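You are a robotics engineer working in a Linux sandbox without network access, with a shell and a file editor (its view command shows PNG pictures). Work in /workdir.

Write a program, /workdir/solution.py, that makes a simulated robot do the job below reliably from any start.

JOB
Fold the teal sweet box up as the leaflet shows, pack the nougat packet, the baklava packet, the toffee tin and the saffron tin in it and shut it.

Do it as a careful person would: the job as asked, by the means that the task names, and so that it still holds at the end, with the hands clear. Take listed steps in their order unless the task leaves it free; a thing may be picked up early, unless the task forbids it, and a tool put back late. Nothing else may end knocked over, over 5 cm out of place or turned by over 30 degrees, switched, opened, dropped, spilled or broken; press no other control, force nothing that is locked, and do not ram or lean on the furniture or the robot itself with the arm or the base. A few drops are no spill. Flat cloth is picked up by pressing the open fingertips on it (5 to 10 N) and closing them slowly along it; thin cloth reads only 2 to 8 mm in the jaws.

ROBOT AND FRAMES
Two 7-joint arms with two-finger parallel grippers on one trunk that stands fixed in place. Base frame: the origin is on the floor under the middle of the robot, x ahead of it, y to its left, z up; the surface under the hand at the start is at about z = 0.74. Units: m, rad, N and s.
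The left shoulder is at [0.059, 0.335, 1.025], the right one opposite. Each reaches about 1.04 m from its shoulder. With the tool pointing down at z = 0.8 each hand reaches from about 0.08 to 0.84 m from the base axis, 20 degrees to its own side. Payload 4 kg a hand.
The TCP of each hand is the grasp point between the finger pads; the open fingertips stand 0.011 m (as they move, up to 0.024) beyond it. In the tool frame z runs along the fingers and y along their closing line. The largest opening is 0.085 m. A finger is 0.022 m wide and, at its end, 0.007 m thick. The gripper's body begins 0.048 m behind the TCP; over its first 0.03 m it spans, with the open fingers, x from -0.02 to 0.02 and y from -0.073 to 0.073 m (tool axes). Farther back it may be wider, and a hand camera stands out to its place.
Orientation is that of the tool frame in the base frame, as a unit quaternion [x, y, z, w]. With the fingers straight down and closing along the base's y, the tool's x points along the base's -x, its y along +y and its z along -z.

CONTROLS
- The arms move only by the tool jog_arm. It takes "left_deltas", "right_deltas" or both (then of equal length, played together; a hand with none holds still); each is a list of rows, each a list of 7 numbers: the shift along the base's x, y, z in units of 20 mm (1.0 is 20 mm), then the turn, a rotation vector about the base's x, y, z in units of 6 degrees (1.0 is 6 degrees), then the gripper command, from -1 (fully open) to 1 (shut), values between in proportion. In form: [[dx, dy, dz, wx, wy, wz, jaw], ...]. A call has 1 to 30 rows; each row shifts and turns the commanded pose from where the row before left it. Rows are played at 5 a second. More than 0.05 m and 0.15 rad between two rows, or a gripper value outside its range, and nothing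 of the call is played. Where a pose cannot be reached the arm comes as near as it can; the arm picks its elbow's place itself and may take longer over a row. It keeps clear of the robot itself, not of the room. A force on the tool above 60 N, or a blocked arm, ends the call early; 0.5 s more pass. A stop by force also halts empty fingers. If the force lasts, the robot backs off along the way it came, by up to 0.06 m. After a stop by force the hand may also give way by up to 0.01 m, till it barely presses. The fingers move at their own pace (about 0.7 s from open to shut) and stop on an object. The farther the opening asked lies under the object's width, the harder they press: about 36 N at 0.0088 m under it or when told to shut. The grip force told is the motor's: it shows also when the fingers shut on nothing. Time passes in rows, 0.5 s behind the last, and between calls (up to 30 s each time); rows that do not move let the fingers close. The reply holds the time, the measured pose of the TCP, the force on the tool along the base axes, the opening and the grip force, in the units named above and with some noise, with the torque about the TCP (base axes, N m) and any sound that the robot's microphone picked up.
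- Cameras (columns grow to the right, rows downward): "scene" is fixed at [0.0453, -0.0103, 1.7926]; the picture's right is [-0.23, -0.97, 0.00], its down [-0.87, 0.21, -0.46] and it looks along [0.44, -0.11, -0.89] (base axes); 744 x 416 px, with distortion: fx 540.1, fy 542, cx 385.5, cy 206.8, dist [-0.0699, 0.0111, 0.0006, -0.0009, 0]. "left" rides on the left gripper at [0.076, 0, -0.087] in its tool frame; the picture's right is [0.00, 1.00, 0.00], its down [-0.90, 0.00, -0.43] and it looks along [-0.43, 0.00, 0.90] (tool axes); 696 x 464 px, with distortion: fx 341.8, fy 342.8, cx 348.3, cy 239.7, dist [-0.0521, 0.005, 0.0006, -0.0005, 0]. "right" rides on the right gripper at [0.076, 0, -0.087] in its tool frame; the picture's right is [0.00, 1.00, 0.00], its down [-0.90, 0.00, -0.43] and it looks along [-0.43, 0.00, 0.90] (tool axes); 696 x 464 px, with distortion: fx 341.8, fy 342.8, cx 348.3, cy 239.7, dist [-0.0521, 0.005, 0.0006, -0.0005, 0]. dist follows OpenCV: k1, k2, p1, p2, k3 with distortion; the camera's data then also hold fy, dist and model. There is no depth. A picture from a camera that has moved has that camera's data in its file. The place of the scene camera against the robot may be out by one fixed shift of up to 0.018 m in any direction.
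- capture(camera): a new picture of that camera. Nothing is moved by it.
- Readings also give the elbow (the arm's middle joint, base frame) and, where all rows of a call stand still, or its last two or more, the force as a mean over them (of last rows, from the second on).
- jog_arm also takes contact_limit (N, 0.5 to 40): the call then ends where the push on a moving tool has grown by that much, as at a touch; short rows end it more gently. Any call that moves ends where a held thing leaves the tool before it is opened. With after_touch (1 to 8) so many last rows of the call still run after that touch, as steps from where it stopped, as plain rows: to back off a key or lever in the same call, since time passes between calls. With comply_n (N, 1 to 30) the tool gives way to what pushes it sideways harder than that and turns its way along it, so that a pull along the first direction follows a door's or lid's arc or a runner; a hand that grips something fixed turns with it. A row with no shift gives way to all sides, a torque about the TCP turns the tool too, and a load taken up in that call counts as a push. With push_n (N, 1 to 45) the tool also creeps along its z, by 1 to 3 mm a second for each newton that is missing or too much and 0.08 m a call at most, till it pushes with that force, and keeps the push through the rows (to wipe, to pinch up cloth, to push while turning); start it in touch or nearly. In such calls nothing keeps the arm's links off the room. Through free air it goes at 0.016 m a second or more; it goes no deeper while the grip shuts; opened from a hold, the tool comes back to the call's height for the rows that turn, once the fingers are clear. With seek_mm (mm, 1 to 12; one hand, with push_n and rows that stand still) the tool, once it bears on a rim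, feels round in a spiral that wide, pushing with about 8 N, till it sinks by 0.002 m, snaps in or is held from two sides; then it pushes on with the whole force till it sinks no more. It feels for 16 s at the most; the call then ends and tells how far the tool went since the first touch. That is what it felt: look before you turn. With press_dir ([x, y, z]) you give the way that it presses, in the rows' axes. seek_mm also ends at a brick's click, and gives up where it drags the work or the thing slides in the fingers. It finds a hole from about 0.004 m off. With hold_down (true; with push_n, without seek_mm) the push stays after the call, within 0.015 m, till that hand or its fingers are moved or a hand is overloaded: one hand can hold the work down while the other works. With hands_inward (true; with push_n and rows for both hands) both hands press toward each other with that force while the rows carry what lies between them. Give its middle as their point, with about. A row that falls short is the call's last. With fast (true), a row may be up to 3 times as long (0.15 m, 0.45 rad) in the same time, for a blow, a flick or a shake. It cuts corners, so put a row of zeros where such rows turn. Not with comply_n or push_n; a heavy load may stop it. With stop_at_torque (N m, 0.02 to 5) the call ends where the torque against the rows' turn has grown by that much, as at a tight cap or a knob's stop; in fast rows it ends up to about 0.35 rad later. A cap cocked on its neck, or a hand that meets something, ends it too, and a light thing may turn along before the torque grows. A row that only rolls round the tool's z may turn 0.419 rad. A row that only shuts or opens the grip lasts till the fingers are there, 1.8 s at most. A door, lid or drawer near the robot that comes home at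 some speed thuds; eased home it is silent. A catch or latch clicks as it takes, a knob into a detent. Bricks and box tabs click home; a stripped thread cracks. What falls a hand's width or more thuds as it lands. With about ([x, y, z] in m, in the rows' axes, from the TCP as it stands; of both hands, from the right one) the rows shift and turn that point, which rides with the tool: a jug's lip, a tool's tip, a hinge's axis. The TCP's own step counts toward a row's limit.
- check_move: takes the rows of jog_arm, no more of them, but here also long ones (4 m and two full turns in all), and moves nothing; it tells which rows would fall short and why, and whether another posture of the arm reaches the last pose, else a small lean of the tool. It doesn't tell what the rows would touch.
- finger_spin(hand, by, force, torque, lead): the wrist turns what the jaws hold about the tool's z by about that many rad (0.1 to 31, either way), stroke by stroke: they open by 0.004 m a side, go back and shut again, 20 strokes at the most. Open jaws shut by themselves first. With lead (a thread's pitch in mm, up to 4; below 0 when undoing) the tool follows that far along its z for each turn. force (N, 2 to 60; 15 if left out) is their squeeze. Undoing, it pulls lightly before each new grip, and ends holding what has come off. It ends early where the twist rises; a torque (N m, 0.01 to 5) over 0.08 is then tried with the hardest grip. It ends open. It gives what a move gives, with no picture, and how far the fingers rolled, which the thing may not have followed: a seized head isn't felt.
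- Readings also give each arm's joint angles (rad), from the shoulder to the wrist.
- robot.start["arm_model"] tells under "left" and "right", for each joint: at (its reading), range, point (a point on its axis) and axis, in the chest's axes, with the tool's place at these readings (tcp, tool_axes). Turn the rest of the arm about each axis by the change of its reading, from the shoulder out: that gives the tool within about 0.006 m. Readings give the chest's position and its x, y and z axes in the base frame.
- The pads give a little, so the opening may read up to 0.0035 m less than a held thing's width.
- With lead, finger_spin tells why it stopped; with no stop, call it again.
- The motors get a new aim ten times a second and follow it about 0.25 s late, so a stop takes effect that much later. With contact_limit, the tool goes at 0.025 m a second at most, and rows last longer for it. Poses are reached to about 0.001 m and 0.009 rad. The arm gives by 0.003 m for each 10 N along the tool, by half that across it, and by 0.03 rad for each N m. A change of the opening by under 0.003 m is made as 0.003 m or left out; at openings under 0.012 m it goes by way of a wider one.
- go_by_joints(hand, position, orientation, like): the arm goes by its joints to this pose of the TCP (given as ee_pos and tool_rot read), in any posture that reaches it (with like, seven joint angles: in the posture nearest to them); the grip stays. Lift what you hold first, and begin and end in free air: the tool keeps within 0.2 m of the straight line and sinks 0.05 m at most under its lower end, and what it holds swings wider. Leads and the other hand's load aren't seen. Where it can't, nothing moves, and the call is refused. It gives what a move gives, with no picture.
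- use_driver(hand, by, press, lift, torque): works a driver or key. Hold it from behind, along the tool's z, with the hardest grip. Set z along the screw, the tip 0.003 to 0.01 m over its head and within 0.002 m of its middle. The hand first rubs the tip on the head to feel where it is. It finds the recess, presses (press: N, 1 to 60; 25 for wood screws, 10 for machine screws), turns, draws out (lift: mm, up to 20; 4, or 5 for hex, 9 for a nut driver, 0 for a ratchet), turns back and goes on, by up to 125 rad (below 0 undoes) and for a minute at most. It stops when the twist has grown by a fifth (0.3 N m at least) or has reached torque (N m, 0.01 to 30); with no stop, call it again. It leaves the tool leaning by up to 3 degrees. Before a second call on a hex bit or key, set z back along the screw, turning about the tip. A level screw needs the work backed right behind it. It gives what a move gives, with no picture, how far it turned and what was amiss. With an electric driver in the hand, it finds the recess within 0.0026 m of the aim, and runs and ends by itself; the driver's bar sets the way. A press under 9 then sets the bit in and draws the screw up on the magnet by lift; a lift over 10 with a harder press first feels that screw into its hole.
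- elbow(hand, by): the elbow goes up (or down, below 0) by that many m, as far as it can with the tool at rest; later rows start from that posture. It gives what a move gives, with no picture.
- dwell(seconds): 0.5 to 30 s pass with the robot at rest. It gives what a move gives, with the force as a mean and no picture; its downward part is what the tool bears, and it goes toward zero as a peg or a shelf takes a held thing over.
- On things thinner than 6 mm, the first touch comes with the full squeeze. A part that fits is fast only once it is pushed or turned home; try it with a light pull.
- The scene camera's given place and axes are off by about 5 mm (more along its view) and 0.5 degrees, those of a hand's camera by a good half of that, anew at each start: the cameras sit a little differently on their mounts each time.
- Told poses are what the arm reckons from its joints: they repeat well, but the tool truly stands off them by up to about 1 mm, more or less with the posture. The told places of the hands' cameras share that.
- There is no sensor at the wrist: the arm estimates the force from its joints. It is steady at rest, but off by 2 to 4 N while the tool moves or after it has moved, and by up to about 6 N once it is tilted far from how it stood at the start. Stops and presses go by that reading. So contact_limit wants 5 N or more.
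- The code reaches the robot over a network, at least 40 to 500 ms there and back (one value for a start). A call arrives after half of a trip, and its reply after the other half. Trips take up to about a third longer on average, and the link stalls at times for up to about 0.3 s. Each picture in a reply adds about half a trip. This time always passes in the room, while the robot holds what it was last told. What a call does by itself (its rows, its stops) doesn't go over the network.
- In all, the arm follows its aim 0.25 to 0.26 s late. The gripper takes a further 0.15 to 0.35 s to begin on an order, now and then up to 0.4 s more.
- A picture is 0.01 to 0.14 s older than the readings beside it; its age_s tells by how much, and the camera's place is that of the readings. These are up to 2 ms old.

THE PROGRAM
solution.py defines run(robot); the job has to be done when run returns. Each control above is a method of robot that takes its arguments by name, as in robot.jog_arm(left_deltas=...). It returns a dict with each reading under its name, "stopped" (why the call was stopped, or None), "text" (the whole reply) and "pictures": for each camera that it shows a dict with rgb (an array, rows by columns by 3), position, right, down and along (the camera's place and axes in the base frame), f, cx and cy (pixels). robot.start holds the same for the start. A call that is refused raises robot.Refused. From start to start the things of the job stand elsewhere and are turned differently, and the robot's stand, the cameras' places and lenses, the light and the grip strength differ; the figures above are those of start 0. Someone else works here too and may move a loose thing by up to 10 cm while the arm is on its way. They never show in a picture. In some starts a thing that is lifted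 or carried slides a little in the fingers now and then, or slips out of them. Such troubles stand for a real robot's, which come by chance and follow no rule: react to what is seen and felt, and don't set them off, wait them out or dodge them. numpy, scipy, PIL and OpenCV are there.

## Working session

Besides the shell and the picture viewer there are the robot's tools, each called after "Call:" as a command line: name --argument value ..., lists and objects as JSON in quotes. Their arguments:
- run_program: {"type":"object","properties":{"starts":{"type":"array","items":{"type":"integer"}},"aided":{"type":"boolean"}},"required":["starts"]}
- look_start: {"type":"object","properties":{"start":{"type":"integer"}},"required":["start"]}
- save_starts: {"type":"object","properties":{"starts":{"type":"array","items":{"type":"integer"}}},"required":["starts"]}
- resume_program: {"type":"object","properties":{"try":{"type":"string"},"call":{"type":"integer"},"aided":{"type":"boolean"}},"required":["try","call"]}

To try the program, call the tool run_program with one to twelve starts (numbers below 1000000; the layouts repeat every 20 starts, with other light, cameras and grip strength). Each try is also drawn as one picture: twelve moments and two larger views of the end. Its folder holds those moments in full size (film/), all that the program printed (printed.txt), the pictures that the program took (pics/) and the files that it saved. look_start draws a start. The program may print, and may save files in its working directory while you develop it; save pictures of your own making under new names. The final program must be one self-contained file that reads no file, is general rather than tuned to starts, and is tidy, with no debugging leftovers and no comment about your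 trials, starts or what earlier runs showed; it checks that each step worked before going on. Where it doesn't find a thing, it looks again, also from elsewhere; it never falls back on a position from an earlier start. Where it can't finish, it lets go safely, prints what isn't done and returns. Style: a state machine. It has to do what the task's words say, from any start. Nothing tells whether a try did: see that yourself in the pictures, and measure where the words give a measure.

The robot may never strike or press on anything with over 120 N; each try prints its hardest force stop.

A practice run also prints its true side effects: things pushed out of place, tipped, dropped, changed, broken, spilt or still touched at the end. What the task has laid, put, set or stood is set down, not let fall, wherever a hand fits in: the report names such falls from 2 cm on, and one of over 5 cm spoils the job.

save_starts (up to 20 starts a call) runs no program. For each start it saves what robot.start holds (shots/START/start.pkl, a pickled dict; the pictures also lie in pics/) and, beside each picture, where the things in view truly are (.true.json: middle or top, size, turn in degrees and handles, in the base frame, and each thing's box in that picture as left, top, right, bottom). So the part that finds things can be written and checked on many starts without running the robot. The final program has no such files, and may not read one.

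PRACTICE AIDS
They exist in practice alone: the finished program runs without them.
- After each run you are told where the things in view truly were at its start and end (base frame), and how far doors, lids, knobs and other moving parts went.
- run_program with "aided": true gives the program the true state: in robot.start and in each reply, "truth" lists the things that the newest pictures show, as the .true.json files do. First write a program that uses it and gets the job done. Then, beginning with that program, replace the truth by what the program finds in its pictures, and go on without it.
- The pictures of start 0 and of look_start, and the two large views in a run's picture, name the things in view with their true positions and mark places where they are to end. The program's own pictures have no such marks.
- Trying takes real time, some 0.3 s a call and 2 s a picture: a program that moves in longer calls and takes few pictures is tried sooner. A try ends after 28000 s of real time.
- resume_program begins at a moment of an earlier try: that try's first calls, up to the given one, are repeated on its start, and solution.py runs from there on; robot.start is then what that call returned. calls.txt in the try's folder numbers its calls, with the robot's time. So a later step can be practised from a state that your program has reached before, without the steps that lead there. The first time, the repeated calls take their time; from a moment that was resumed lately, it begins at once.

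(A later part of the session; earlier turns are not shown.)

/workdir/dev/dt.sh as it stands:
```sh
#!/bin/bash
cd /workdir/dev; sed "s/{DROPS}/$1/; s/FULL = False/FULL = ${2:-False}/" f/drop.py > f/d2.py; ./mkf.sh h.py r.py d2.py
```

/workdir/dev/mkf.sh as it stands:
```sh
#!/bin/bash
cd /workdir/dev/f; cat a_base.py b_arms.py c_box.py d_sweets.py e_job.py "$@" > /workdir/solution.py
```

```bash
cd /workdir/dev; cat f/e_job.py | sed -n 361,700p
```

```text
            arms.move(left=[bite(44, 97, 36), bite(47, 95, 28), bite(52, 94, 22)], right=[finger(48, 30), finger(50, 22), finger(54, 15)])
            arms.move(left=[STILL, bite(56, 94, 17, -2), bite(61, 94, 13, -5), bite(66, 94, 9, -7)],
                      right=[finger(35, 16), hold.above(8), hold.above(0), hold.against()])
            for _ in range(4):
                arms.go(L, bite(86, 86, 10, -7), STILL, STILL)
                arms.go(L, bite(86, 86, 11, 4), bite(86, 86, 12, 15), STILL, swing=6)
                arms.go(L, bite(88, 88, 11), STILL)
                if arms.gap(L) < 11:
                    break
            arms.go(R, hold.above(0), hold.above(60), top + shift(w=14), top)
            for force in (30, 42, 42):
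                arms.move(left=[STILL, at(gap=13), STILL, STILL, STILL], right=[arms.loaded(R, top - shift(w=5), force * UP)])
                if arms.clicks > clicks:
                    break
                arms.go(L, at(gap=0), STILL, STILL, STILL)
            arms.go(L, at(gap=26), STILL, STILL)
            arms.move(left=[STILL, at(w=85)], right=[top, top + shift(w=30)])
        except Setback as setback:
            if arms.clicks == clicks:
                raise Setback(str(setback), "roll_over")
            self.back_off()
        if arms.clicks == clicks:
            raise Setback("the tabs didn't click", "roll_over")
        self.box.firm, self.folding = LOCKED, {}
        return "back_ears"

    def back_ears(self):
        arms = self.arms

        def finger(s, angle, off=15, w=24):
            u, v = 96.5 - 40 * sind(angle) + off * cosd(angle), -88 - 40 * cosd(angle) - off * sind(angle)
            return arms.reachable(R, at(s * u, v, w, -180, (0, -10), 0))
        hold = Hold(arms, L, 0, 42, 22)
        if arms.aim(R)[3] < -200:
            arms.go(R, at(w=100), at(-110, -60, 110, lean=(0, 0), gap=0), at(-130, -140, 110))
            arms.go(R, at(spin=-180), swing=23)
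        for s, name in ((-1, "near back ear"), (1, "far back ear")):
            if self.box[name] > 62:
                continue
            self.approach(left=[hold.above(20)], right=[finger(s, 0, 24, 75)])
            self.folding = {name: 90}
            arms.move(left=[hold.above(0), hold.against()], right=[STILL, finger(s, 0, 24)])
            arms.go(R, *[finger(s, a) for a in (0, 30, 60, 90, 120)], finger(s, 150, 13), finger(s, 172, 8), STILL, step=24)
            arms.go(R, finger(s, 140), finger(s, 100), finger(s, 75, 18), finger(s, 75, 18, 75))
            self.check_fold(62)
        return "near_wing"

    def near_wing(self):
        self.fold_wing("near wing", -1, [at(60, -260, 100, -180, (0, 0), 0), at(-150, -300, 100, -180, (0, 0), 0)])
        return "far_wing"

    def far_wing(self):
        self.fold_wing("far wing", 1, [at(-120, -350, 85, -180, (0, 0), 0), at(60, -350, 90, -180, (0, 0), 0)])
        return "flap"

    def flap(self):
        """The flap is folded only square: it must spring back, to bear on the front wall and hold the lid shut."""
        arms = self.arms
        self.travel(right=[arms.reachable(R, at(60, -340, 130, -200, (0, 0), 0))])
        u = self.clear_lane(self.look(), (-385, -352), (0, 20, -20, 38, -38))
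        edge = Edge(arms, R, (u, -312.7), (0, -1), 39.3, -270)
        over = [(-5, 25), (-5, 25), (15, 28), (28, 40), (20, 75)]
        self.fold_panel("flap", edge, Hold(arms, L, u, -205, 20), 20, over, 45)
        return "lift_lid"

    def lift_lid(self):
        """Lifts the lid by its near wing, far enough for the back wall's crease to keep it off the mat."""
        arms = self.arms

        def wing(angle, pull=0, gap=0, height=16):
            v, w = BACK_CREASE + (165 + pull) * np.array([-cosd(angle), sind(angle)]) + height * np.array([sind(angle), cosd(angle)])
            return arms.reachable(R, jaws(-91.5, v, w, -270, (0, 0.8 * angle - 20), gap))
        hold, start = Hold(arms, L, 0, 42, 22), max(self.box["back wall"], 0)
        self.travel(left=[hold.above(60)], right=[wing(start, gap=30, height=75)])
        arms.raise_elbows(L)
        self.approach(left=[hold.above(20)])
        arms.move(left=[hold.above(0), hold.against()], jaw=20,
                  right=[STILL, wing(start, gap=30), wing(start, gap=8), wing(start), STILL, STILL])
        self.check_pinch(R, "the wing")
        self.folding = {"back wall": 15, "lid": 0}
        arc = ((4, 1), (10, 3), (18, 4), (26, 4), (34, 3), (45, 2), (56, 1))
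        arms.go(R, *[wing(angle, pull) for angle, pull in arc if angle > start], step=36)
        arms.go(R, wing(44), wing(32), wing(20), wing(20, gap=24), STILL, STILL, wing(20, gap=24, height=62))
        self.check_fold(8)
        return "back_wall"

    def behind_lid(self, angle, along, lean):
        """The right finger on the outside of the lid: to 90 the back wall turns with it, then the lid alone."""
        crease, along = (BACK_CREASE, along + WALL) if angle <= 90 else (LID_CREASE, along)
        touch = crease + along * np.array([-cosd(angle), sind(angle)]) - CARD / 2 * np.array([sind(angle), cosd(angle)])
        return self.arms.reachable(R, at(0, *(touch - 11 * np.array([cosd(lean), sind(lean)])), -270, (0, -lean), 0))

    def under_lid(self, angle):
        """The right finger as a wedge under the lid's end."""
        end = BACK_CREASE + (WALL + LID_LENGTH + 1.5) * np.array([-cosd(angle), sind(angle)])
        tip = end + 25 * np.array([sind(30), -cosd(30)]) - 11 * np.array([cosd(30), sind(30)])
        return self.arms.reachable(R, at(0, *tip, -270, (0, -30), 0))

    def back_wall(self):
        arms, box = self.arms, self.box
        hold, angle = Hold(arms, L, 0, 42, 22), max(box["back wall"] + box["lid"] - 3, 10)
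        start = self.under_lid(angle) + shift(v=-30)
        self.travel(left=[hold.above(8)], right=[start + shift(0, -30, 60)])
        rise = [self.under_lid(a) for a in (14, 23, 34, 46, 60) if a > angle]
        rise += [self.behind_lid(75, 148, 28), self.behind_lid(90, 148, 22)]
        self.folding = {"back wall": 30.5, "lid": 0}
        arms.move(left=[hold.against()], right=[start, *rise, self.behind_lid(98, 148, 22), STILL])
        arms.go(R, *rise[::-1][:4], self.under_lid(34), self.under_lid(34) + shift(0, -50, 40))
        self.check_fold(24, "lift_lid")
        return "pack"

    # Packing

    def lookout(self, hand, u, v):
        return self.arms.reachable(hand, at(u, v, 250, SIGN[hand] * 190, (0, 0), 0))

    def seek(self, sweet):
        """Finds the sweet, looking from ever new places."""
        for left, right in LOOKOUTS:
            self.travel(left=[self.lookout(L, *left)], right=[self.lookout(R, *right)])
            views = self.look()
            if self.spot(sweet, views):
                return
        sweet.ruled_out.clear()
        spots = sweet.spots(views, self.arms.frame.point([0, 0, 32]), 140)
        if spots and spots[0][1] > 0.08:
            self.drag_clear(sweet, spots[0][0])
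        raise Setback(f"the {sweet.name} isn't seen lying flat")

    def hand_for(self, spot):
        """The hand that is nearer to that spot, with the other one out of its way."""
        arms = self.arms
        hand, other = sorted(HANDS, key=lambda hand: arms.stretch(hand, at(*arms.frame.local(spot), 0, (0, 0))))
        if abs(arms.pose(other)[1]) < 310:
            self.travel(**{other: [self.lookout(other, *LOOKOUTS[0][HANDS.index(other)])]})
        return hand

    def obstacles(self, sweet):
        """Points along the edges of the box and of the other sweets."""
        others = [other.rim() for other in self.sweets if other is not sweet and other.place is not None]
        return np.vstack([self.box.rims(), *map(self.arms.frame.local, others)])

    def drag_clear(self, sweet, spot):
        """Draws a sweet that leans on something, or lies too near it to be gripped, away from it with a fingertip."""
        arms, hand = self.arms, self.hand_for(spot)
        top = arms.reachable(hand, at(*arms.frame.local(spot)[:2], 10, SIGN[hand] * 190, (0, 0), 0), 260, 15)
        offsets = top[:2] - self.obstacles(sweet)[:, :2]
        away = np.sum(offsets / (np.linalg.norm(offsets, axis=1, keepdims=True) + 3) ** 3, 0)
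        self.travel(**{hand: [top + shift(w=68)]})
        self.feel_down(hand, top)
        arms.go(hand, arms.aim(hand) + shift(*32 * away / np.linalg.norm(away), -2), STILL, step=8)
        arms.go(hand, at(w=110))

    def in_tray(self, sweet):
        return np.all(np.abs(self.box.frame.local(sweet.rim())[:, :2]) < (100, 95))

    def grasp_pose(self, hand, sweet, spin):
        """The open jaws round the sweet: as near to that spin as leaves the hand room. Also gives the room."""
        arms, (u, v, _) = self.arms, self.arms.frame.local(sweet.place[:3])
        obstacles = self.obstacles(sweet)
        across = SIGN[hand] * (sweet.place[3] - arms.frame.yaw) % 180
        spins = range(0, 301, 30) if sweet.round else [a for a in (across - 180, across, across + 180) if -20 <= a <= 320]
        options = []
        for option in SIGN[hand] * np.array(spins):
            lean = arms.reachable(hand, at(u, v, 0, option, (0, 0)), 260, 15)[4:6]
            pose = standing(u, v, CARD * self.in_tray(sweet), option, lean, sweet.size[1])
            for opening in (28, 12):
                clear = min(room(pose + shift(gap=opening), obstacles), 8)
                merit = clear + opening / 10 - abs(option - spin) / 100 - 30 * abs(attitude(pose)[2, 1])
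                options.append((merit, pose + shift(gap=opening), clear))
        return max(options, key=lambda option: option[0])[1:]

    def feel_down(self, hand, pose):
        """Lowers the hand to the pose, or till it meets something; tells how far it stays above the pose."""
        self.arms.go(hand, pose, contact_limit=7)
        return self.arms.pose(hand)[2] - pose[2]

    def holds(self, hand):
        return self.arms.readings[hand + "_gripper_force"] > 2

    def let_go(self, hand):
        arms = self.arms
        arms.carried = None
        arms.go(hand, at(gap=arms.aim(hand)[6] + 12), STILL, STILL, STILL, at(w=110))

    def close_in(self, hand, sweet):
        """Brings the open jaws over the sweet by ever closer looks; gives the pose that has them round it."""
        grasp, _ = self.grasp_pose(hand, sweet, SIGN[hand] * 250)
        for height in (100, 55, 55, 55):
            self.travel(**{hand: [grasp + shift(w=height)]})
            before, spin = sweet.place, grasp[3]
            if not sweet.find(self.views([hand]), before, 132, self.box.state[2] + (CARD if self.in_tray(sweet) else -2)):
                sweet.ruled_out.append(before)
                raise Setback(f"the {sweet.name} isn't where it was seen")
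            grasp, clear = self.grasp_pose(hand, sweet, spin)
            if height < 100 and np.linalg.norm((sweet.place - before)[:2]) < 10 and abs(grasp[3] - spin) < 15:
                if not clear:
                    self.drag_clear(sweet, sweet.place[:3])
                    raise Setback(f"the fingers have no room round the {sweet.name}")
                return grasp
        raise Setback(f"the {sweet.name} keeps moving")

    def pick_up(self, hand, sweet):
        arms, width = self.arms, sweet.size[1]
        grasp = self.close_in(hand, sweet)
        arms.go(hand, grasp + shift(w=30 + 25 * self.in_tray(sweet)), STILL)
        above = self.feel_down(hand, grasp)
        if above > 25:
            raise Setback(f"something is in the way to the {sweet.name}")
        if above > 2:
            grasp[2] += above + 2
        grasp[6] = width - 3.5
        arms.go(hand, grasp + shift(gap=11), grasp, STILL, STILL)
        arms.carried = hand, arms.frame.to_base(grasp)
        arms.go(hand, grasp + shift(w=30), STILL)
        if not self.holds(hand):
            sweet.place = None
            raise Setback(f"the fingers didn't get the {sweet.name}")

    def put_in(self, hand, sweet):
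        arms, spin = self.arms, SIGN[hand] * 270
        u, v = arms.pose(hand)[:2]
        if v < -330 or (v < -150 and u < -100):
            # The way round the raised lid is far lower than that over it.
            lane = [(v if v > -330 else min(v, -385), 110), (max(v, -200), 110), (sweet.slot[1], 80)]
            arms.go(hand, at(w=110), *[arms.reachable(hand, at(-152, *point, spin, (0, 0)), 260, 15) for point in lane])
        for _ in range(3):
            lean = arms.reachable(hand, arms.leant_aside(hand, at(*sweet.slot, 110, spin, (0, 0)), 20))[4:6]
            place = standing(*sweet.slot, CARD, spin, lean, arms.aim(hand)[6])
            self.travel(**{hand: [place + shift(w=72)]})
            if not self.holds(hand):
                raise Setback(f"the {sweet.name} slipped out")
            before = arms.frame
            _, view = self.look(cameras=("scene", hand))
            if np.linalg.norm(arms.frame.origin - before.origin) > 12:
                continue
            top = before.point([*sweet.slot, CARD + 70 + sweet.size[2]])
            seen, fit = sweet.match([view], top, [before.yaw + 90])
            place -= shift(v=(before.local(seen[:3])[1] - sweet.slot[1]) * (fit > 0.25))
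            arms.go(hand, place + shift(w=66), STILL)
            if self.feel_down(hand, place - shift(w=1.5)) < 18:
                self.let_go(hand)
                sweet.place = np.array([*arms.frame.point([*sweet.slot, CARD + sweet.size[2]]), arms.frame.yaw + 90])
                return
        raise Setback(f"the {sweet.name} doesn't go into its place")

    def pack(self):
        arms, sweet = self.arms, self.unpacked[0]
        self.seek(sweet)
        hand = self.hand_for(sweet.place[:3])
        self.pick_up(hand, sweet)
        self.put_in(hand, sweet)
        sweet.ruled_out.clear()
        if not (sweet.find(self.views([hand]), arms.frame.origin, 92, arms.frame.origin[2] + CARD) and self.in_tray(sweet)):
            raise Setback(f"the {sweet.name} isn't seen in the box")
        self.unpacked.remove(sweet)
        return "pack" if self.unpacked else "tuck"

    # Shutting

    @staticmethod
    def on_flap(lid, flap):
        """A point (v, w) on the outside of the flap, at those angles of the lid and the flap."""
        return LID_CREASE + LID_LENGTH * heading(lid) + 25 * heading(lid + flap) + CARD / 2 * heading(lid + flap - 90)

    def astride(self, lid, outer, gap=50):
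        """The left jaws astride the lid's end: one fingertip at outer (v, w), the other on the lid at that angle."""
        below = CARD / 2 - (outer - LID_CREASE) @ heading(lid - 90)
        lean = np.degrees(np.arcsin(below / gap)) + lid - 90
        return self.arms.reachable(L, jaws(0, *(outer + gap / 2 * heading(lean - 90)), 180, (0, lean), gap))

    def lid_way(self):
        """The right finger's way that pushes the lid over, till its wings hold the back wall upright."""
        wall, lid = self.box["back wall"], self.box["lid"]
        if lid < 22:
            way = [self.under_lid(a) for a in (34, 46, 60) if a > wall + lid - 14]
            pushes = (75, 140, 28), (90, 140, 22), (110, 140, 20), (130, 140, 22), (145, 115, 25)
        else:
            # Once the lid's crease is soft, the wings would jam on the ears unless the wall comes up first.
            way = [self.behind_lid(max(wall - 15, 30), -12, 28)]
            pushes = (80, -10, 23), (90, -6, 20), (90, -4, 20), (140, 6, 25), (150, 18, 25), (158, 40, 25)
        return way + [self.behind_lid(*push) for push in (*pushes, (158, 70, 28))]

    def tuck(self):
        """The left jaws steer the lid's end and bend its flap in, while the right finger backs the wall."""
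        arms, box, way = self.arms, self.box, self.lid_way()
        stop, brace = arms.reachable(L, at(0, 105, 14, 270, (0, 28), 0)), self.behind_lid(90, -6, 15)
        self.approach(left=[stop + shift(0, 35, 70)], right=[way[0] + shift(0, -54, 60)])
        self.folding = {"lid": 86, "back wall": 89, "flap": 90}
        arms.move(left=[stop + shift(v=10), stop], right=[way[0] + shift(v=-14)])
        arms.go(R, *way, STILL)
        first = self.astride(69, self.on_flap(69, 50))
        arms.go(L, stop + shift(v=14), stop + shift(0, 50, 60), at(v=160, w=135), first + shift(w=30), STILL, first, STILL)
        arms.go(R, way[-1] + shift(0, -14, 20), brace + shift(0, -20, 45), brace + shift(v=-10), STILL, brace, STILL)

        def squeeze(steps, closer=0):
            poses = [(self.astride(lid, self.on_flap(lid, flap)), np.array([0, push, 0])) for lid, flap, push in steps]
            arms.move(left=[arms.loaded(L, pose, force) - shift(v=closer / 2) for pose, force in poses] + [STILL],
                      right=[arms.loaded(R, brace, -force) + shift(v=closer / 2) for _, force in poses], step=6)
            return (arms.pose(L) - poses[-1][0] - arms.pose(R) + brace)[1]
        slack = squeeze([(69.5, 62, 1.5), (70, 76, 3), (71, 90, 4), (72, 102, 4.5)])
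        squeeze([(74, 105, 4.5), (76.5, 106, 4.5), (79, 102, 4.5)], np.clip(slack, -4, 4))
        arms.move(left=[self.astride(82, np.array([90, 57.5])), self.astride(85.5, np.array([94, 59])), STILL],
                  right=[brace], step=6)
        self.stand_back()
        if box["back wall"] < 78 or box["back wall"] + box["lid"] < 166:
            raise Setback("the lid sprang open")
        return "press_home"

    def stand_back(self):
        arms = self.arms
        arms.move(left=[at(w=100), self.lookout(L, 40, 220) - shift(w=60)],
                  right=[arms.aim(R) - shift(v=15), self.lookout(R, 40, -260) - shift(w=60)])
        arms.call(self.robot.dwell, seconds=1.5)
        self.look(self.folding)

    def press_home(self):
        arms, box = self.arms, self.box
        home = arms.reachable(L, at(0, 50, 46.5, 180, (0, 0), 0))
        self.approach(left=[home + shift(w=50)])
        self.folding = {"lid": 91, "back wall": 89, "flap": 88}
        arms.go(L, home, STILL, contact_limit=14)
        short = arms.pose(L)[2] - home[2]
        self.stand_back()
        if box["back wall"] < 78 or box["back wall"] + box["lid"] < 168:
            raise Setback("the lid didn't stay shut", "tuck")
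        if short > 7:
            raise Setback("the lid doesn't go all the way down")
        return None


def run(robot):
    Job(robot).run()
```

```bash
cd /workdir/dev; cat f/d_sweets.py f/drop.py f/r.py f/h.py
```

```text
# ------------------------------------------------------------- seeing the sweets

# name -> size, how much a colour is that of its top, and its place (u, v) in the box
SWEETS = {
    "nougat packet": ((85, 42, 20), lambda r, g, b: (g - np.maximum(r, b) - 0.005) / 0.08, (35, -35)),
    "toffee tin": ((52, 52, 19), lambda r, g, b: (np.minimum(r, 1.2 * g) - b - 0.25) / 0.2, (37, 42)),
    "baklava packet": ((75, 46, 20), lambda r, g, b: (np.minimum(r - b, r - 2 * g + b) - 0.05) / 0.2, (-35, -36)),
    "saffron tin": ((52, 52, 19), lambda r, g, b: (np.minimum(b - r, r - g) - 0.01) / 0.08, (-37, 39)),
}


def difference(one, other, shade):
    """How unlike two colours are, from 0 to 1; shade is the weight of their brightness."""
    a, b = one.mean(-1) + 20, other.mean(-1) + 20
    change = np.linalg.norm((one + 20) / a[..., None] - (other + 20) / b[..., None], axis=-1)
    change += shade * np.abs(a - b) / (a + b)
    return change / (change + 0.18)


class Sweet:
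    """A packet or tin. Its place is the middle (x, y, z) of its top and its yaw, in the base frame."""

    def __init__(self, name):
        self.name, (self.size, self.tint, self.slot) = name, SWEETS[name]
        self.round = self.size[0] == self.size[1]
        if self.round:
            angles = np.arange(0, 360, 10)
            outward = np.stack([cosd(angles), sind(angles)], 1)
            points = outward * self.size[0] / 2
        else:
            points, outward = rim(np.array(mirrored([(1, -1), (1, 1)])) * self.size[:2] / 2)
        self.points, self.outward = (np.pad(p[outward.any(1)], ((0, 0), (0, 1))) for p in (points, outward))
        self.place = None     # as last seen
        self.ruled_out = []   # places where a close look didn't show it

    def rim(self):
        """Points round its top, where it was last seen."""
        return Frame(*self.place).point(self.points)

    def cue(self, view):
        """How much each pixel has the sweet's colour, from 0 to 1."""
        red, green, blue = cv2.split(cv2.GaussianBlur(view.rgb, (0, 0), 0.8) * view.balance)
        bright = cv2.max(red, cv2.max(green, blue)) + 25
        teal = cv2.dilate((view.tealness > 0.16).astype(np.uint8), np.ones((3, 3), np.uint8))
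        return np.clip(self.tint(red / bright, green / bright, blue / bright), 0, 1) * (1 - teal)

    def spots(self, views, middle, half):
        """The likeliest places within half of middle, and how likely: patches of the colour on a plain ground."""
        step, colour, pattern, seen, half = 4, 0, 0, 0, half * np.ones(2)
        for view in views:
            visible = view.plan((view.hidden == 0).astype(np.float32), middle, half + 80, step)
            grey = np.log(view.plan(view.rgb[..., 1], middle, half + 80, step) + 30)
            colour += view.plan(self.cue(view), middle, half + 80, step) * visible
            pattern += (np.abs(grey - cv2.medianBlur(grey, 5)) > 0.04) * visible
            seen += visible
        colour, pattern = colour / np.maximum(seen, 1), pattern / np.maximum(seen, 1)

        def ring(image):
            return 1.7 * cv2.blur(image, (39, 39)) - 0.7 * cv2.blur(image, (25, 25))
        plain = np.clip(1.6 - 4 * ring(pattern), 0, 1)
        match = ((cv2.GaussianBlur(colour, (0, 0), 3.6) - 2 * ring(colour)) * plain)[20:-20, 20:-20].copy()
        spots = []
        for _ in range(3):
            i, j = np.unravel_index(match.argmax(), match.shape)
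            if match[i, j] > 0.04:
                spots.append((middle + (i * step - half[0], j * step - half[1], 0), match[i, j]))
            cv2.circle(match, (int(j), int(i)), 15, 0, -1)
        return spots

    def contrast(self, views, places, blur):
        """For each place, how clearly the pictures show the sweet's outline there, with a plain ground beyond it."""
        cos, sin = cosd(places[:, 3:]), sind(places[:, 3:])

        def turned(p):
            return np.stack([p[:, 0] * cos - p[:, 1] * sin, p[:, 0] * sin + p[:, 1] * cos, p[:, 2] * cos], -1)
        top, outward = turned(self.points) + places[:, None, :3], turned(self.outward)
        clear = seen = 0
        for view in views:
            margin = max(blur, 1.3 * np.linalg.norm(view.place - top[0, 0]) / view.focal[0])
            edge = top - self.size[2] * UP * (np.sum((view.place - top) * outward, -1, keepdims=True) > 0)
            probes = (edge, -margin), (edge, margin), (edge, margin + 6), (top, -margin), (top, margin)
            pixels = [view.project(points + off * outward)[0] for points, off in probes]
            inner, outer, beyond, on_top, off_top = (view.sample(view.rgb, p) for p in pixels)
            visible = view.sample(view.hidden, pixels[1], 1) == 0
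            score = 0.7 * (difference(inner, outer, 1.5) - difference(outer, beyond, 0))
            score += 0.3 * difference(on_top, off_top, 1.5)
            clear, seen = clear + (score * visible).mean(1), seen + visible.mean(1)
        return clear / np.maximum(seen, 0.6)

    def match(self, views, spot, yaws=range(-90, 90, 9)):
        """The place about that spot where the outline fits best, and how well it fits."""
        best, stages = np.array([[*spot, 0]]), (
            (4, 3, [0], yaws), (1, 1.5, (-2, 0, 2), (-4, 0, 4)), (1, 0.75, [0], (-2, 0, 2)))
        for count, step, rises, turns in stages:
            shifts = np.arange(-count, count + 1) * step
            grid = np.stack(np.meshgrid(shifts, shifts, rises, [0] if self.round else turns), -1)
            places = (best[:, None] + grid.reshape(-1, 4)).reshape(-1, 4)
            fits = self.contrast(views, places, max(0.75 * step, 1.2))
            best = places[np.argsort(-fits)[:12]]
        return best[0], fits.max()

    def suits(self, views, place):
        """Whether the top at that place may be this sweet's: glare can bleach it, but not give it another's colour."""
        points = Frame(*place).point(np.vstack([self.points * share for share in (0.2, 0.4, 0.6, 0.8)]))
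        colours = []
        for view in views:
            pixels = view.project(points)[0][None]
            colours += list(view.sample(view.rgb, pixels)[view.sample(view.hidden, pixels, 1) == 0] * view.balance)
        if not colours:
            return False
        colour = np.mean(colours, 0)
        tints = {name: tint(*colour / (colour.max() + 25)) for name, (_, tint, _) in SWEETS.items()}
        return max(tints.values()) <= max(tints[self.name], 0.1)

    def candidates(self, views, middle, half, floor):
        spots = self.spots(views, np.array([*middle[:2], floor + self.size[2]]), half)
        if self.place is not None:
            spots.append(((*self.place[:2], floor + self.size[2]), 0.15))
        return [(*self.match(views, spot), colour) for spot, colour in spots]

    def find(self, views, middle, half, floor):
        """Looks for the sweet, standing at the height floor within half of middle; tells whether it is there."""
        found = [(fit * colour ** 0.3, place) for place, fit, colour in self.candidates(views, middle, half, floor)
                 if self.suits(views, place) and all(np.linalg.norm((place - other)[:2]) > 25 for other in self.ruled_out)]
        score, place = max(found, key=lambda pair: pair[0], default=(0, None))
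        if score > 0.21:
            self.place = place
        return score > 0.21

DROPS = {DROPS}
_put_in = Job.put_in
def put_in(self, hand, sweet):
    todo = DROPS.get(sweet.name[:3])
    if not todo: return _put_in(self, hand, sweet)
    u, v, w, spin = todo.pop(0); arms = self.arms
    if hand == R and arms.pose(R)[1] < -300:
        arms.go(R, at(w=110), *[arms.reachable(R, at(-152, y, 110, spin, (0, 0)), 260, 15) for y in (-385, max(v, -385))])
    self.travel(**{hand: [at(u, v, w, spin, (0, 0))]})
    print("DROP", sweet.name, u, v, w)
    try: arms.go(hand, at(gap=arms.aim(hand)[6] + 14), STILL, STILL, STILL)
    except Setback: pass
    raise Setback("dropped on purpose")
Job.put_in = put_in
NEXT["pack"] = lambda j, n: n if n == "pack" or FULL else None
FULL = False

def begin(job):
    b = job.box; b.state = np.array([492.04421666559176, -29.90947148111258, 744.2632137833127, -1.72674975834946, 89.3396253021233, 90.00073208412596, 89.3, 31.21774570047258, -1.875320709730957, 43.48838293871701, 89.21511771786874, 89.60063390118961, 89.7184731218351, 87.80669248236016, 89.39700374782083, 89.6, 91.16780000471722, 87.58333788261932, -4.436151298916205, -14.169838019541377, 14.739056959384644, -0.08909674041560069, 0.2512517938037288, 0.4325841186333103, 0.8015908048440619, -0.8341035067608349, 3.677083974674789, -0.10059785551908176, 0.02148172835998163, 0.12060713710554594, 1.8193247543872217, -4.010836370932728, -0.17492571501042659, 0.03694657809289762, -0.08409942635012449, -0.02215879985921505]); b.covariance = np.diag([0.11819901525870746, 0.12345878909520741, -0.0, 0.01370041211446033, 0.36705317473982857, 0.48989555101281124, 0.48999999999999994, 0.28702682629561743, 0.5120061080140635, 0.8678179938953385, 0.4885780563302607, 0.4899946835586126, 16.0, 15.012593677662576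, 0.28519982537759286, 0.48999999999999994, 15.999999252564905, 1.0523454257338187, 0.0, 0.0, 0.0, 0.0, 0.0, 0.0, 0.0, 0.0, 0.0, 0.0, 0.0, 0.0, 0.0, 0.0, 0.0, 0.0, 0.0, 0.0]); b.firm = {'front wall': 89.4, 'wall top': 90, 'inner wall': 89.3, 'near side': 89.2, 'far side': 89.2, 'near front ear': 89.6, 'far front ear': 89.6}
    job.state = "pack"; job.arms.frame = b.frame; job.home = Frame(*[491.47580362488804, -30.041708083493972, 746.6085146615098, -1.6930172647708375])
    job.balances = {k: np.array(v, np.float32) for k, v in {'scene': [0.9422572255134583, 1.0141242742538452, 1.0497075319290161], 'left': [1.0157657861709595, 1.0022221803665161, 0.9825707674026489], 'right': [1.0170940160751343, 1.00421941280365, 0.9794238805770874]}.items()}
    for s in job.sweets[:0]:
        job.unpacked.remove(s); s.place = np.array([*b.frame.point([*s.slot, CARD + s.size[2]]), b.frame.yaw + 90])
    print("spins", [job.arms.aim(h)[3] for h in HANDS])

# ===== dev harness
import pickle, time, sys
_log = open('log.txt', 'w'); _looks = open('looks.pkl', 'wb')
def print(*a): _log.write(' '.join(str(x) for x in a) + '\n'); _log.flush()
I = lambda a, n=0: ",".join(f"{x:.{n}f}" for x in np.round(a, n) + 0.0)
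TN = {n: "teal sweet box " + n.replace("far", "left").replace("near", "right").replace("wing", "lid wing").replace("flap", "lid flap") for n in ANGLE}
SH = {n: "".join(w[0] for w in n.split()).replace("f", "F", n.startswith("far")) if n != "flap" else "fl" for n in ANGLE}
PIV = {"": (0, 0), "inner wall": (0, 170), "wall top": (0, 143.1), "front wall": (0, 115.8), "lid": (0, -226.2), "back wall": (0, -116), "lid flap": (0, -332.1),
       "left lid wing": (110.5, -229.5), "right lid wing": (-110.5, -229.5), "left front ear": (120.5, 117.3), "right front ear": (-120.5, 117.3),
       "left side": (120.9, 0), "right side": (-120.9, 0), "left back ear": (120.3, -115.5), "right back ear": (-120.3, -115.5)}
class Spy:
    def __init__(s, robot):
        s.r, s.start, s.Refused, s.truth, s.shown, s.fresh, s.n = robot, robot.start, robot.Refused, {}, {}, {}, 0
        s.note(robot.start)
    def note(s, r):
        s.clock = r.get("clock", getattr(s, "clock", 0))
        if "clock" in r: s.last = r
        for t in r.get("truth") or []: s.truth[t["name"]] = t; s.fresh[t["name"]] = s.clock
        extra = [e for e in r["text"].split("\n") if e and not e.startswith(("clock", "left_", "right_", "chest", "stop", "left joints", "right joints", "hardest", "elbow", "picture", "truth"))]
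        extra = [e for e in extra if not e.endswith("as far as the arm can: row 1")]
        if extra and s.n and "clock" in r: print("   NOTE", " / ".join(extra)[:300])
        if r.get("stopped"): print("   STOP", r["stopped"][:110])
    def __getattr__(s, name):
        def call(**kw):
            r = getattr(s.r, name)(**kw); s.n += 1; s.note(r)
            if name == "capture":
                pickle.dump(("capture", s.n, kw["camera"], {k: v for k, v in {**s.last, **r}.items() if k not in ("pictures", "text")}), _looks); _looks.flush()
            return r
        return call
    def frame(s):
        a, b = [], []
        for k, uv in PIV.items():
            t = s.truth.get(("teal sweet box " + k).strip())
            if t and s.fresh[t["name"]] > s.clock - 1.5 and abs(t["centre"][2] - 0.7455) < 0.0012: a.append(uv); b.append(np.array(t["centre"][:2]) * 1000)
        t = s.truth.get("teal sweet box")
        if not t: return None
        if len(a) < 3: return np.array([t["centre"][0] * 1000, t["centre"][1] * 1000, 743.6, t["yaw"] % 360 - 180])
        a, b = np.array(a), np.array(b); ac, bc = a - a.mean(0), b - b.mean(0)
        th = np.degrees(np.arctan2((ac[:, 0] * bc[:, 1] - ac[:, 1] * bc[:, 0]).sum(), (ac * bc).sum()))
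        return np.array([*(b.mean(0) - turn([0, 0, th])[:2, :2] @ a.mean(0)), 743.6, th])
    def angles(s):
        now = {SH[n]: round(s.truth[t]["now"]) for n, t in TN.items() if t in s.truth}
        out = " ".join(f"{k}={v}" for k, v in now.items() if abs(v - s.shown.get(k, 0)) > 1)
        s.shown.update({k: v for k, v in now.items() if abs(v - s.shown.get(k, 0)) > 1})
        return out
_move = Arms.move
def move(self, left=(), right=(), **kw):
    try: _move(self, left, right, **kw)
    finally:
        s = self.robot; r = self.readings; f = sys._getframe(1)
        if f.f_code.co_name == "go": f = f.f_back
        print(f" {s.n} t{r['clock']:.0f} {f.f_code.co_name[:9]}", *[f"{h[0]} {I(self.pose(h)[:3])} d{I(self.give(h))} F{I(np.array(r[h + '_ft_force']) @ self.frame.axes)}" + (f" g{self.gap(h):.1f}/{r[h + '_gripper_force']:.0f}" if self.gap(h) > 0.5 else "") for h, w in zip(HANDS, (left, right)) if len(w)], s.angles())
Arms.move = move
_follow, _fit = Box.follow, Box.fit
def fit(self, *a): q = _fit(self, *a); self.quality += q; return q
Box.fit = fit
def follow(self, views, expected):
    s = JOB.robot; t0 = time.process_time()
    pickle.dump(("follow", s.n, [v.name for v in views], self.state.copy(), self.covariance.copy(), dict(self.firm), expected, s.frame(), {n: s.truth[t]["now"] for n, t in TN.items() if t in s.truth}), _looks); _looks.flush()
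    self.quality = []; ok = _follow(self, views, expected); tf = s.frame()
    off = "" if tf is None else " ".join(f"{SH[n]}:{self[n]:.0f}/{s.truth[t]['now']:.0f}" for n, t in TN.items() if t in s.truth and (n in expected or abs(self[n] - s.truth[t]["now"]) > 7))
    print(f"  LOOK {s.n} ok={ok} q{self.quality} cpu{time.process_time() - t0:.2f}", "at " + I(self.state[:4]), "" if tf is None else "err " + I(self.state[:4] - tf, 1), off if tf is not None else " ".join(f"{SH[n]}:{self[n]:.0f}" for n in expected))
    return ok
Box.follow = follow
_find, _cand = Sweet.find, Sweet.candidates
def cand(self, *a): self.debug = _cand(self, *a); return self.debug
Sweet.candidates = cand
def find(self, views, middle, half, floor, *a):
    s = JOB.robot
    pickle.dump(("find", s.n, [v.name for v in views], self.name, np.array(middle), half, floor, JOB.box.state.copy(), dict(JOB.balances), s.truth.get(self.name)), _looks); _looks.flush()
    ok = _find(self, views, middle, half, floor, *a); t = s.truth.get(self.name)
    def err(p):
        if not t: return I(p)
        e = p[[0, 1, 3]] - [*(np.array(t["centre"][:2]) * 1000), t["yaw"]]; e[2] = 0 if self.round else (e[2] + 90) % 180 - 90; return "e" + I(e)
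    print(f"  FIND {s.n} {self.name[:3]} {ok}", *[("*" if p is self.place else "") + f"{err(p)} f{f:.2f} m{m:.2f}" for p, f, m in self.debug], "" if not t else f"true {I(JOB.box.frame.local(np.array(t['centre']) * 1000))} y{t['yaw']} t{t.get('tilt')}")
    return ok
Sweet.find = find
_match = Sweet.match
def match(self, views, spot, *a):
    p, f = _match(self, views, spot, *a); t = JOB.robot.truth.get(self.name)
    if a: print(f"  HELD {self.name[:3]} seen {I(p[:3] - spot, 1)} f{f:.2f}", "" if not t else f"true {I(np.array(t['centre']) * 1000 + self.size[2] / 2 * UP - spot, 1)} t{t.get('tilt')}")
    return p, f
Sweet.match = match
def traced(name):
    f = getattr(Job, name)
    def g(self):
        print(f"== {name} call {self.robot.n} t{self.robot.clock:.0f}")
        return NEXT.get(name, lambda j, n: n)(self, f(self))
    setattr(Job, name, g)
for _n in Job.STEPS: traced(_n)
NEXT = {}
def begin(job): pass
def run(robot):
    global JOB
    JOB = Job(Spy(robot)); begin(JOB)
    try: JOB.run()
    except Exception:
        import traceback; print(traceback.format_exc())
```

```bash
cd /workdir/dev; cat f/c_box.py
```

```text
# ---------------------------------------------------------------- seeing the box

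def mirrored(half):
    return half + [(-u, v) for u, v in reversed(half)]


def blank():
    """The panels of the flat blank: name -> (parent, point on the crease, way out, outline)."""
    panels = {
        "base": (None, (0, 0), (0, 1), mirrored([(96.5, -91.8), (96.5, 91.5)])),
        "front wall": ("base", (0, 91.5), (0, 1), mirrored([(97, 91.5), (97, 139.7)])),
        "wall top": ("front wall", (0, 139.7), (0, 1), mirrored([(94, 139.7), (94, 146.3)])),
        "inner wall": ("wall top", (0, 146.3), (0, 1), mirrored(
            [(93, 146.3), (91, 193.5), (69, 193.5), (67, 197), (37, 197), (35, 193.5)])),
        "back wall": ("base", (0, -91.8), (0, -1), mirrored([(96.5, -139.7), (96.5, -91.8)])),
        "lid": ("back wall", (0, -139.7), (0, -1), mirrored([(92, -312.7), (92, -139.7)])),
        "flap": ("lid", (0, -312.7), (0, -1), mirrored([(75.5, -352), (87, -312.7)])),
    }
    for end, s in (("near", -1), ("far", 1)):
        def side(*outline):
            return [(s * u, v) for u, v in outline[::s]]
        panels[end + " side"] = ("base", (s * 96.5, 0), (s, 0), side(
            (96.5, -88), (143.8, -88), (143.8, 88), (96.5, 88)))
        panels[end + " front ear"] = (end + " side", (0, 88), (0, 1), side(
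            (99, 88), (142, 88), (142, 129), (132, 149), (99, 149)))
        panels[end + " back ear"] = (end + " side", (0, -88), (0, -1), side(
            (99.7, -142.7), (132, -142.7), (142, -123), (142, -88), (99.7, -88)))
        panels[end + " wing"] = ("lid", (s * 92, 0), (s, 0), side(
            (92, -305.6), (132, -290), (132, -189), (124, -173), (116, -161), (107, -151), (99, -146.3), (92, -145)))
    return panels


PANELS = blank()
NAMES = list(PANELS)
ANGLE = {name: 3 + i for i, name in enumerate(NAMES) if i}
MOUNT = {name: slice(18 + 6 * i, 24 + 6 * i) for i, name in enumerate(("scene", L, R))}


def lineage(name):
    return [name] + lineage(PANELS[name][0]) if PANELS[name][0] else []


MOVED_BY = np.array([[joint in lineage(name) for joint in ANGLE] for name in NAMES])


class View:
    """A picture with its camera, and what is teal, not teal or hidden by the robot in it."""

    def __init__(self, name, picture, limbs):
        self.name, self.rgb = name, np.asarray(picture["rgb"], np.float32)
        self.told = np.array(picture["position"]) * 1000, np.array([picture[k] for k in ("right", "down", "along")])
        self.focal = np.array([picture["f"], picture.get("fy", picture["f"])])
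        self.centre = np.array([picture["cx"], picture["cy"]])
        self.dist = picture.get("dist", [0] * 5)
        self.mount(np.zeros(6))
        self.balance = np.ones(3, np.float32)
        red, green, blue = cv2.split(cv2.GaussianBlur(self.rgb, (0, 0), 0.8))
        bright = cv2.max(red, cv2.max(green, blue))
        self.chroma = (green + blue) / 2 - red
        self.tealness = (cv2.min(green, blue) - red) / (bright + 15)
        self.hidden = np.zeros(red.shape, np.uint8)
        pixels, depths = self.project(limbs[:, :3])
        for pixel, depth, radius in zip(pixels, depths, limbs[:, 3]):
            if depth > radius + 5 and np.abs(pixel).max() < 1500:
                cv2.circle(self.hidden, (int(pixel[0]), int(pixel[1])), int(self.focal[0] * radius / depth), 1, -1)
        teal = (self.tealness > 0.2) & (bright > 40)
        self.vote = np.where(teal, 1, np.where((self.hidden > 0) | (bright < 40), 0, -1)).astype(np.float32)

    def mount(self, error):
        place, axes = self.told
        self.place, self.axes = place + error[:3] @ axes, turn(error[3:]).T @ axes

    def project(self, points):
        """Pixels and depths of points of the base frame."""
        seen = (points - self.place) @ self.axes.T
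        depth = seen[..., 2]
        x, y = np.moveaxis(seen[..., :2] / np.maximum(depth, 15)[..., None], -1, 0)
        k1, k2, p1, p2, k3 = self.dist
        r2 = np.minimum(x * x + y * y, 2.5)
        gain = 1 + r2 * (k1 + r2 * (k2 + r2 * k3))
        bent = [x * gain + 2 * p1 * x * y + p2 * (r2 + 2 * x * x), y * gain + p1 * (r2 + 2 * y * y) + 2 * p2 * x * y]
        return np.stack(bent, -1) * self.focal + self.centre, depth

    @staticmethod
    def sample(image, pixels, outside=0):
        return cv2.remap(image, pixels.astype(np.float32), None, cv2.INTER_LINEAR, borderValue=(outside,) * 3)

    def plan(self, image, middle, half, step):
        """The image as seen from above, on the level rectangle of those half widths about middle."""
        x, y = np.meshgrid(*(np.arange(-h, h + step / 2, step) for h in half * np.ones(2)), indexing="ij")
        pixels, depth = self.project(np.stack([x, y, 0 * x], -1) + middle)
        return self.sample(image, np.where(depth[..., None] > 30, pixels, -9))


class Shape:
    """The box at one state: where its panels and creases are in the base frame."""

    def __init__(self, state):
        frame = Frame(*state[:4])
        self.placing, self.creases = {None: (frame.axes, frame.origin)}, []
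        for name, (parent, crease, out, _) in PANELS.items():
            axes, origin = self.placing[parent]
            if parent:
                crease, axis = np.array([*crease, CARD / 2]), np.array([out[1], -out[0], 0])
                self.creases.append((axes @ crease + origin, axes @ axis))
                fold = turn(axis * state[ANGLE[name]])
                axes, origin = axes @ fold, axes @ (crease - fold @ crease) + origin
            self.placing[name] = axes, origin

    def faces(self, view):
        """The rim points of the face that each panel turns to the camera, with their ways out and panels."""
        points, outward = [], []
        for name in NAMES:
            axes, origin = self.placing[name]
            inside = (view.place - origin) @ axes[:, 2] > CARD / 2
            points.append(RIMS[name][0] @ axes[:, :2].T + origin + inside * CARD * axes[:, 2])
            outward.append(RIMS[name][1] @ axes[:, :2].T)
        return np.vstack(points), np.vstack(outward)

    def silhouette(self, view, points=None):
        pixels, depth = view.project(self.faces(view)[0] if points is None else points)
        image = np.zeros(view.vote.shape, np.uint8)
        fixed = np.round(np.clip(pixels, -3000, 3000) * 8).astype(np.int32)
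        for part in RIM_PARTS:
            cv2.fillPoly(image, [fixed[part]], 1, shift=3)
        return image


def rim(outline, step=7):
    """Points along an anticlockwise outline, and the way out at each (none at the corners)."""
    points, outward = [], []
    for a, b in zip(np.array(outline, float), np.roll(outline, -1, 0)):
        length = np.linalg.norm(b - a)
        count = int(length // step)
        points += [a] + [a + (b - a) * (i + 0.5) / count for i in range(count)]
        outward += [(0, 0)] + [((b - a)[1] / length, (a - b)[0] / length)] * count
    return np.array(points), np.array(outward)


RIMS = {name: rim(panel[3]) for name, panel in PANELS.items()}
RIM_PANEL = np.concatenate([np.full(len(RIMS[name][0]), i) for i, name in enumerate(NAMES)])
RIM_PARTS = [np.flatnonzero(RIM_PANEL == i) for i in range(len(NAMES))]


class Box:
    """A running estimate of the box's place, its crease angles and the cameras' mounting errors."""

    def __init__(self):
        self.state = np.concatenate([[550, 0, 742, 0], np.zeros(32)])
        spread = [0, 0, 6, 0] + [0] * 14 + [7, 7, 10, 0.6, 0.6, 0.6] + [3, 3, 4, 0.35, 0.35, 0.35] * 2
        self.covariance = np.diag(np.square(spread, dtype=float))
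        self.firm = {}   # angles of the creases that are locked

    @property
    def frame(self):
        return Frame(*self.state[:4])

    def __getitem__(self, name):
        return self.state[ANGLE[name]]

    def __setitem__(self, name, angle):
        self.state[ANGLE[name]] = angle

    def loosen(self, index, spread):
        self.covariance[index, :] = self.covariance[:, index] = 0
        self.covariance[index, index] = spread ** 2

    def agreement(self, views, state):
        """The area (mm2) of teal inside the box's silhouettes, less that of anything else."""
        shape, total = Shape(state), 0
        for view in views:
            scale = np.linalg.norm(view.place - state[:3]) / view.focal[0]
            total += cv2.sumElems(view.vote * shape.silhouette(view))[0] * scale ** 2
        return total

    def edges(self, view, state, reach):
        """How far the teal's edge lies off the model's along its silhouette, and how that changes with the state."""
        view.mount(state[MOUNT[view.name]])
        shape = Shape(state)
        points, outward = shape.faces(view)
        silhouette = shape.silhouette(view, points)
        pixels, depth = view.project(points)
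        slopes = np.stack([view.project(points + e)[0] - pixels for e in np.eye(3)], -1)
        normal = np.cross(outward, [shape.placing[name][0][:, 2] for name in np.array(NAMES)[RIM_PANEL]])
        along = np.einsum("nij,nj->ni", slopes, normal)
        across = along[:, ::-1] * (1, -1) / np.maximum(np.linalg.norm(along, axis=1), 1e-9)[:, None]
        across *= np.sign(np.einsum("nij,nj,ni->n", slopes, outward, across))[:, None]
        scale = view.focal[0] / np.maximum(depth, 40)
        beyond = (pixels + across * np.maximum(2.5 * scale, 2)[:, None])[None]
        free = (view.sample(silhouette, beyond)[0] == 0) & (view.sample(view.hidden, beyond, 1)[0] == 0)
        keep = np.flatnonzero(free & across.any(1) & (depth > 40))
        if not len(keep):
            return np.zeros(0), np.zeros((0, len(state))), np.zeros(0), 0
        points, pixels, across, scale = points[keep], pixels[keep], across[keep], scale[keep]
        pitch = np.maximum(reach * scale / 12, 0.6)
        steps = np.arange(-16, 17)
        line = pixels[:, None] + steps[:, None] * (across * pitch[:, None])[:, None]
        chroma, tealness = view.sample(view.chroma, line), view.sample(view.tealness, line)
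        fall = chroma[:, 2:-4] - chroma[:, 4:-2]
        fits = (tealness[:, :-8] > 0.22) & (tealness[:, 8:] < 0.18)
        best = np.argmax(fall[:, 1:-1] * fits * np.exp(-(steps[4:-4] / 12) ** 2), 1)
        rows = np.arange(len(keep))
        before, peak, after = (fall[rows, best + i] for i in range(3))
        found = fits[rows, best] & (peak > 3) & (peak >= before) & (peak >= after)
        offset = (best - 12 + 0.5 * (after - before) / np.maximum(2 * peak - before - after, 1e-6)) * pitch
        slope = np.einsum("nij,ni->nj", slopes[keep], across)

        def swing(centre, axis):
            return np.radians(np.cross(points - centre, slope) @ axis)
        change = np.zeros((len(keep), len(state)))
        change[:, :3], change[:, 3] = slope, swing(state[:3], UP)
        change[:, 4:18] = np.transpose([swing(*crease) for crease in shape.creases]) * MOVED_BY[RIM_PANEL[keep]]
        change[:, MOUNT[view.name]] = -np.hstack([slope @ view.axes.T, swing(view.place, view.axes.T)])
        noise = np.hypot(0.35, 0.5 * scale)
        return (offset / noise)[found], (change / noise[:, None])[found], (offset / scale)[found], len(keep)

    def fit(self, views, reaches=(14, 9, 6, 4, 3)):
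        """Updates the estimate by the edges in the views; tells how many edge points agree, and of how many."""
        prior, state = self.state, self.state.copy()
        for reach in reaches:
            offset, change, miss, count = zip(*(self.edges(view, state, reach) for view in views))
            offset, change, miss = map(np.concatenate, (offset, change, miss))
            weight = 0.15 / (1 + (2.5 * miss / reach) ** 2) ** 2
            information = change.T @ (change * weight[:, None])
            posterior = np.linalg.solve(np.eye(len(state)) + self.covariance @ information, self.covariance)
            state = prior + posterior @ (change.T @ (weight * offset) + information @ (state - prior))
        self.state, self.covariance = state, posterior
        for view in views:
            view.mount(state[MOUNT[view.name]])
        return int(np.sum(np.abs(miss) < 2)), sum(count)

    def follow(self, views, expected):
        """Brings the estimate up to date after a step that should have left these crease angles."""
        for name, angle in self.firm.items():
            self[name] = angle
        before = self.state.copy()
        for name, angle in expected.items():
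            self[name] = angle
        for index, spread in ((0, 12), (1, 12), (3, 3)):
            self.loosen(index, spread)
        for name, index in ANGLE.items():
            self.loosen(index, 0.7 if name in self.firm else 10 if name in expected else 4 if abs(self[name]) > 3 else 0.7)
        goal, covariance, tries = self.state, self.covariance, []
        for half, yaws in ((0, ()), (132, range(-36, 37, 4))):
            self.state, self.covariance = goal.copy(), covariance
            if half:
                self.search(views, half, yaws)
            if expected:
                undone = (before - goal) * (np.arange(len(goal)) >= 4)
                share = max((0, 0.25, 0.5, 0.75, 1, -0.2),
                            key=lambda f: self.agreement(views, self.state + f * undone) - 250 * abs(f))
                self.state = self.state + share * undone
            if self["back wall"] > 5:
                self.search_lid(views)
            good, count = self.fit(views)
            tries.append((good, count, self.state, self.covariance))
            if good > max(40, 0.62 * count):
                break
        good, count, self.state, self.covariance = max(tries, key=lambda result: result[0])
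        if good < max(25, 0.35 * count):
            self.state, self.covariance = before, covariance
            return False
        return True

    def search_lid(self, views):
        """The raised lid swings freely: tries its angles all over, and keeps a pair that matches clearly better."""
        indices = [ANGLE["back wall"], ANGLE["lid"]]

        def posed(angles):
            state = self.state.copy()
            state[indices] = angles
            return state
        pairs = [(15, 0), (30, 0), (30, 15), (42, 20), (42, 40), (53, 57), (65, 35), (70, 70), (88, 45), (88, 72), (89, 92)]
        best = max(pairs, key=lambda pair: self.agreement(views, posed(pair)))
        best = max((np.add(best, (a, b)) for a in (-7, 0, 7) for b in (-8, 0, 8)),
                   key=lambda pair: self.agreement(views, posed(pair)))
        if self.agreement(views, posed(best)) > self.agreement(views, self.state) + 600:
            self.state, self.covariance = posed(best), self.covariance.copy()
            for index in indices:
                self.loosen(index, 10)

    def take_height(self, z, spread=0.4):
        """Corrects the estimate by a touch of the mat."""
        gain = self.covariance[:, 2] / (self.covariance[2, 2] + spread ** 2)
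        self.state = self.state + gain * (z - self.state[2])
        self.covariance = self.covariance - np.outer(gain, self.covariance[2])

    def end_calibration(self):
        for index in (2, *range(18, 36)):
            self.loosen(index, 0)

    def rims(self):
        """Points along the edges of all panels, in the box frame."""
        shape = Shape(np.concatenate([np.zeros(4), self.state[4:]]))
        return np.vstack([RIMS[name][0] @ shape.placing[name][0][:, :2].T + shape.placing[name][1] for name in NAMES])

    def height_along(self, way):
        """The height of the box's highest edge near that way of the box frame."""
        points = self.rims()
        track = np.vstack([np.linspace(a[:2], b[:2], 12) for a, b in zip(way, way[1:])])
        near = np.linalg.norm(points[:, None, :2] - track, axis=2).min(1) < 75
        return points[near, 2].max(initial=0)

    def grey_balance(self, view):
        """The gains that make the mat round the box grey, or None where too little of it shows."""
        inside = Shape(self.state).silhouette(view)
        ring = cv2.dilate(inside, np.ones((19, 19), np.uint8)) > cv2.dilate(inside, np.ones((9, 9), np.uint8))
        colours = view.rgb[ring & (view.vote < 0)]
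        if len(colours) < 800:
            return None
        grey = np.median(colours, 0)
        return grey.mean() / grey

    def search(self, views, half, yaws):
        """Moves the estimate to where the box's shape matches the teal best, within half of where it is."""
        step, best = 6, (-np.inf, None)
        middle = self.state[:3] + 10 * UP
        votes = [view.plan(view.vote, middle, 372 + half // step * step, step) for view in views]
        for yaw in yaws:
            state = self.state + np.eye(36)[3] * yaw
            shape = Shape(state)
            match = sum(cv2.matchTemplate(vote, view.plan(shape.silhouette(view).astype(np.float32), middle, 372, step), cv2.TM_CCORR)
                        for view, vote in zip(views, votes))
            state[:2] += (np.array(np.unravel_index(match.argmax(), match.shape)) - half // step) * step
            best = max(best, (match.max(), state), key=lambda pair: pair[0])
        self.state = best[1]


def limbs(readings, own=None):
    """Balls (x, y, z, radius) that cover the robot's arms and hands."""
    balls = []
    for hand in HANDS:
        axes = Rotation.from_quat(readings[hand + "_tool_rot"]).as_matrix()
        tcp, elbow = (np.array(readings[hand + key]) * 1000 for key in ("_ee_pos", "_elbow"))
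        half = readings[hand + "_finger_gap"] * 500

        def tool(x, y, z, radius):
            return [*(tcp + axes @ (x, y, z)), radius]
        chains = [[tool(0, s * (half + 3), 16, 14), tool(0, s * (half + 12), -22, 20), tool(0, s * 56, -55, 24)] for s in (-1, 1)]
        chains.append([tool(0, 0, -52, 34), tool(0, 0, -85, 50)])
        if hand != own:
            chains.append([tool(0, 0, -110, 55), tool(0, 0, TIP - WRIST, 72), [*elbow, 78], [*SHOULDER[hand], 75]])
            chains.append([tool(80, 0, -100, 36), tool(70, 0, -165, 48)])
        for chain in chains:
            balls += [np.linspace(a, b, 10) for a, b in zip(chain, chain[1:])]
    return np.vstack(balls)
```

```bash
cd /workdir/dev; ./mkf.sh h.py; python3 fake2.py 0 3 7 2>&1 | tail -15; ./dt.sh '{"tof":[(20,84,79,270)],"bak":[(-92,-30,80,-270)],"saf":[(-5,5,75,-270)]}' True; tail -5 /workdir/solution.py; python3 -m py_compile /workdir/solution.py; ls /workdir/runs 2>/dev/null | tail -3; ls /workdir
```

```text
== lock call 42 t109
== back_ears call 53 t127
== near_wing call 63 t150
== far_wing call 67 t168
== flap call 71 t185
== lift_lid call 76 t203
== back_wall call 82 t217
== pack call 85 t227
== pack call 96 t252
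== pack call 107 t272
== pack call 119 t296
== tuck call 131 t320
== press_home call 141 t348
The box is folded, packed and shut.

    except Setback: pass
    raise Setback("dropped on purpose")
Job.put_in = put_in
NEXT["pack"] = lambda j, n: n if n == "pack" or FULL else None
FULL = True
037_start76
037_start77
038_start60
__pycache__
dev
pics
runs
shots
solution.py
start0
tmp
```

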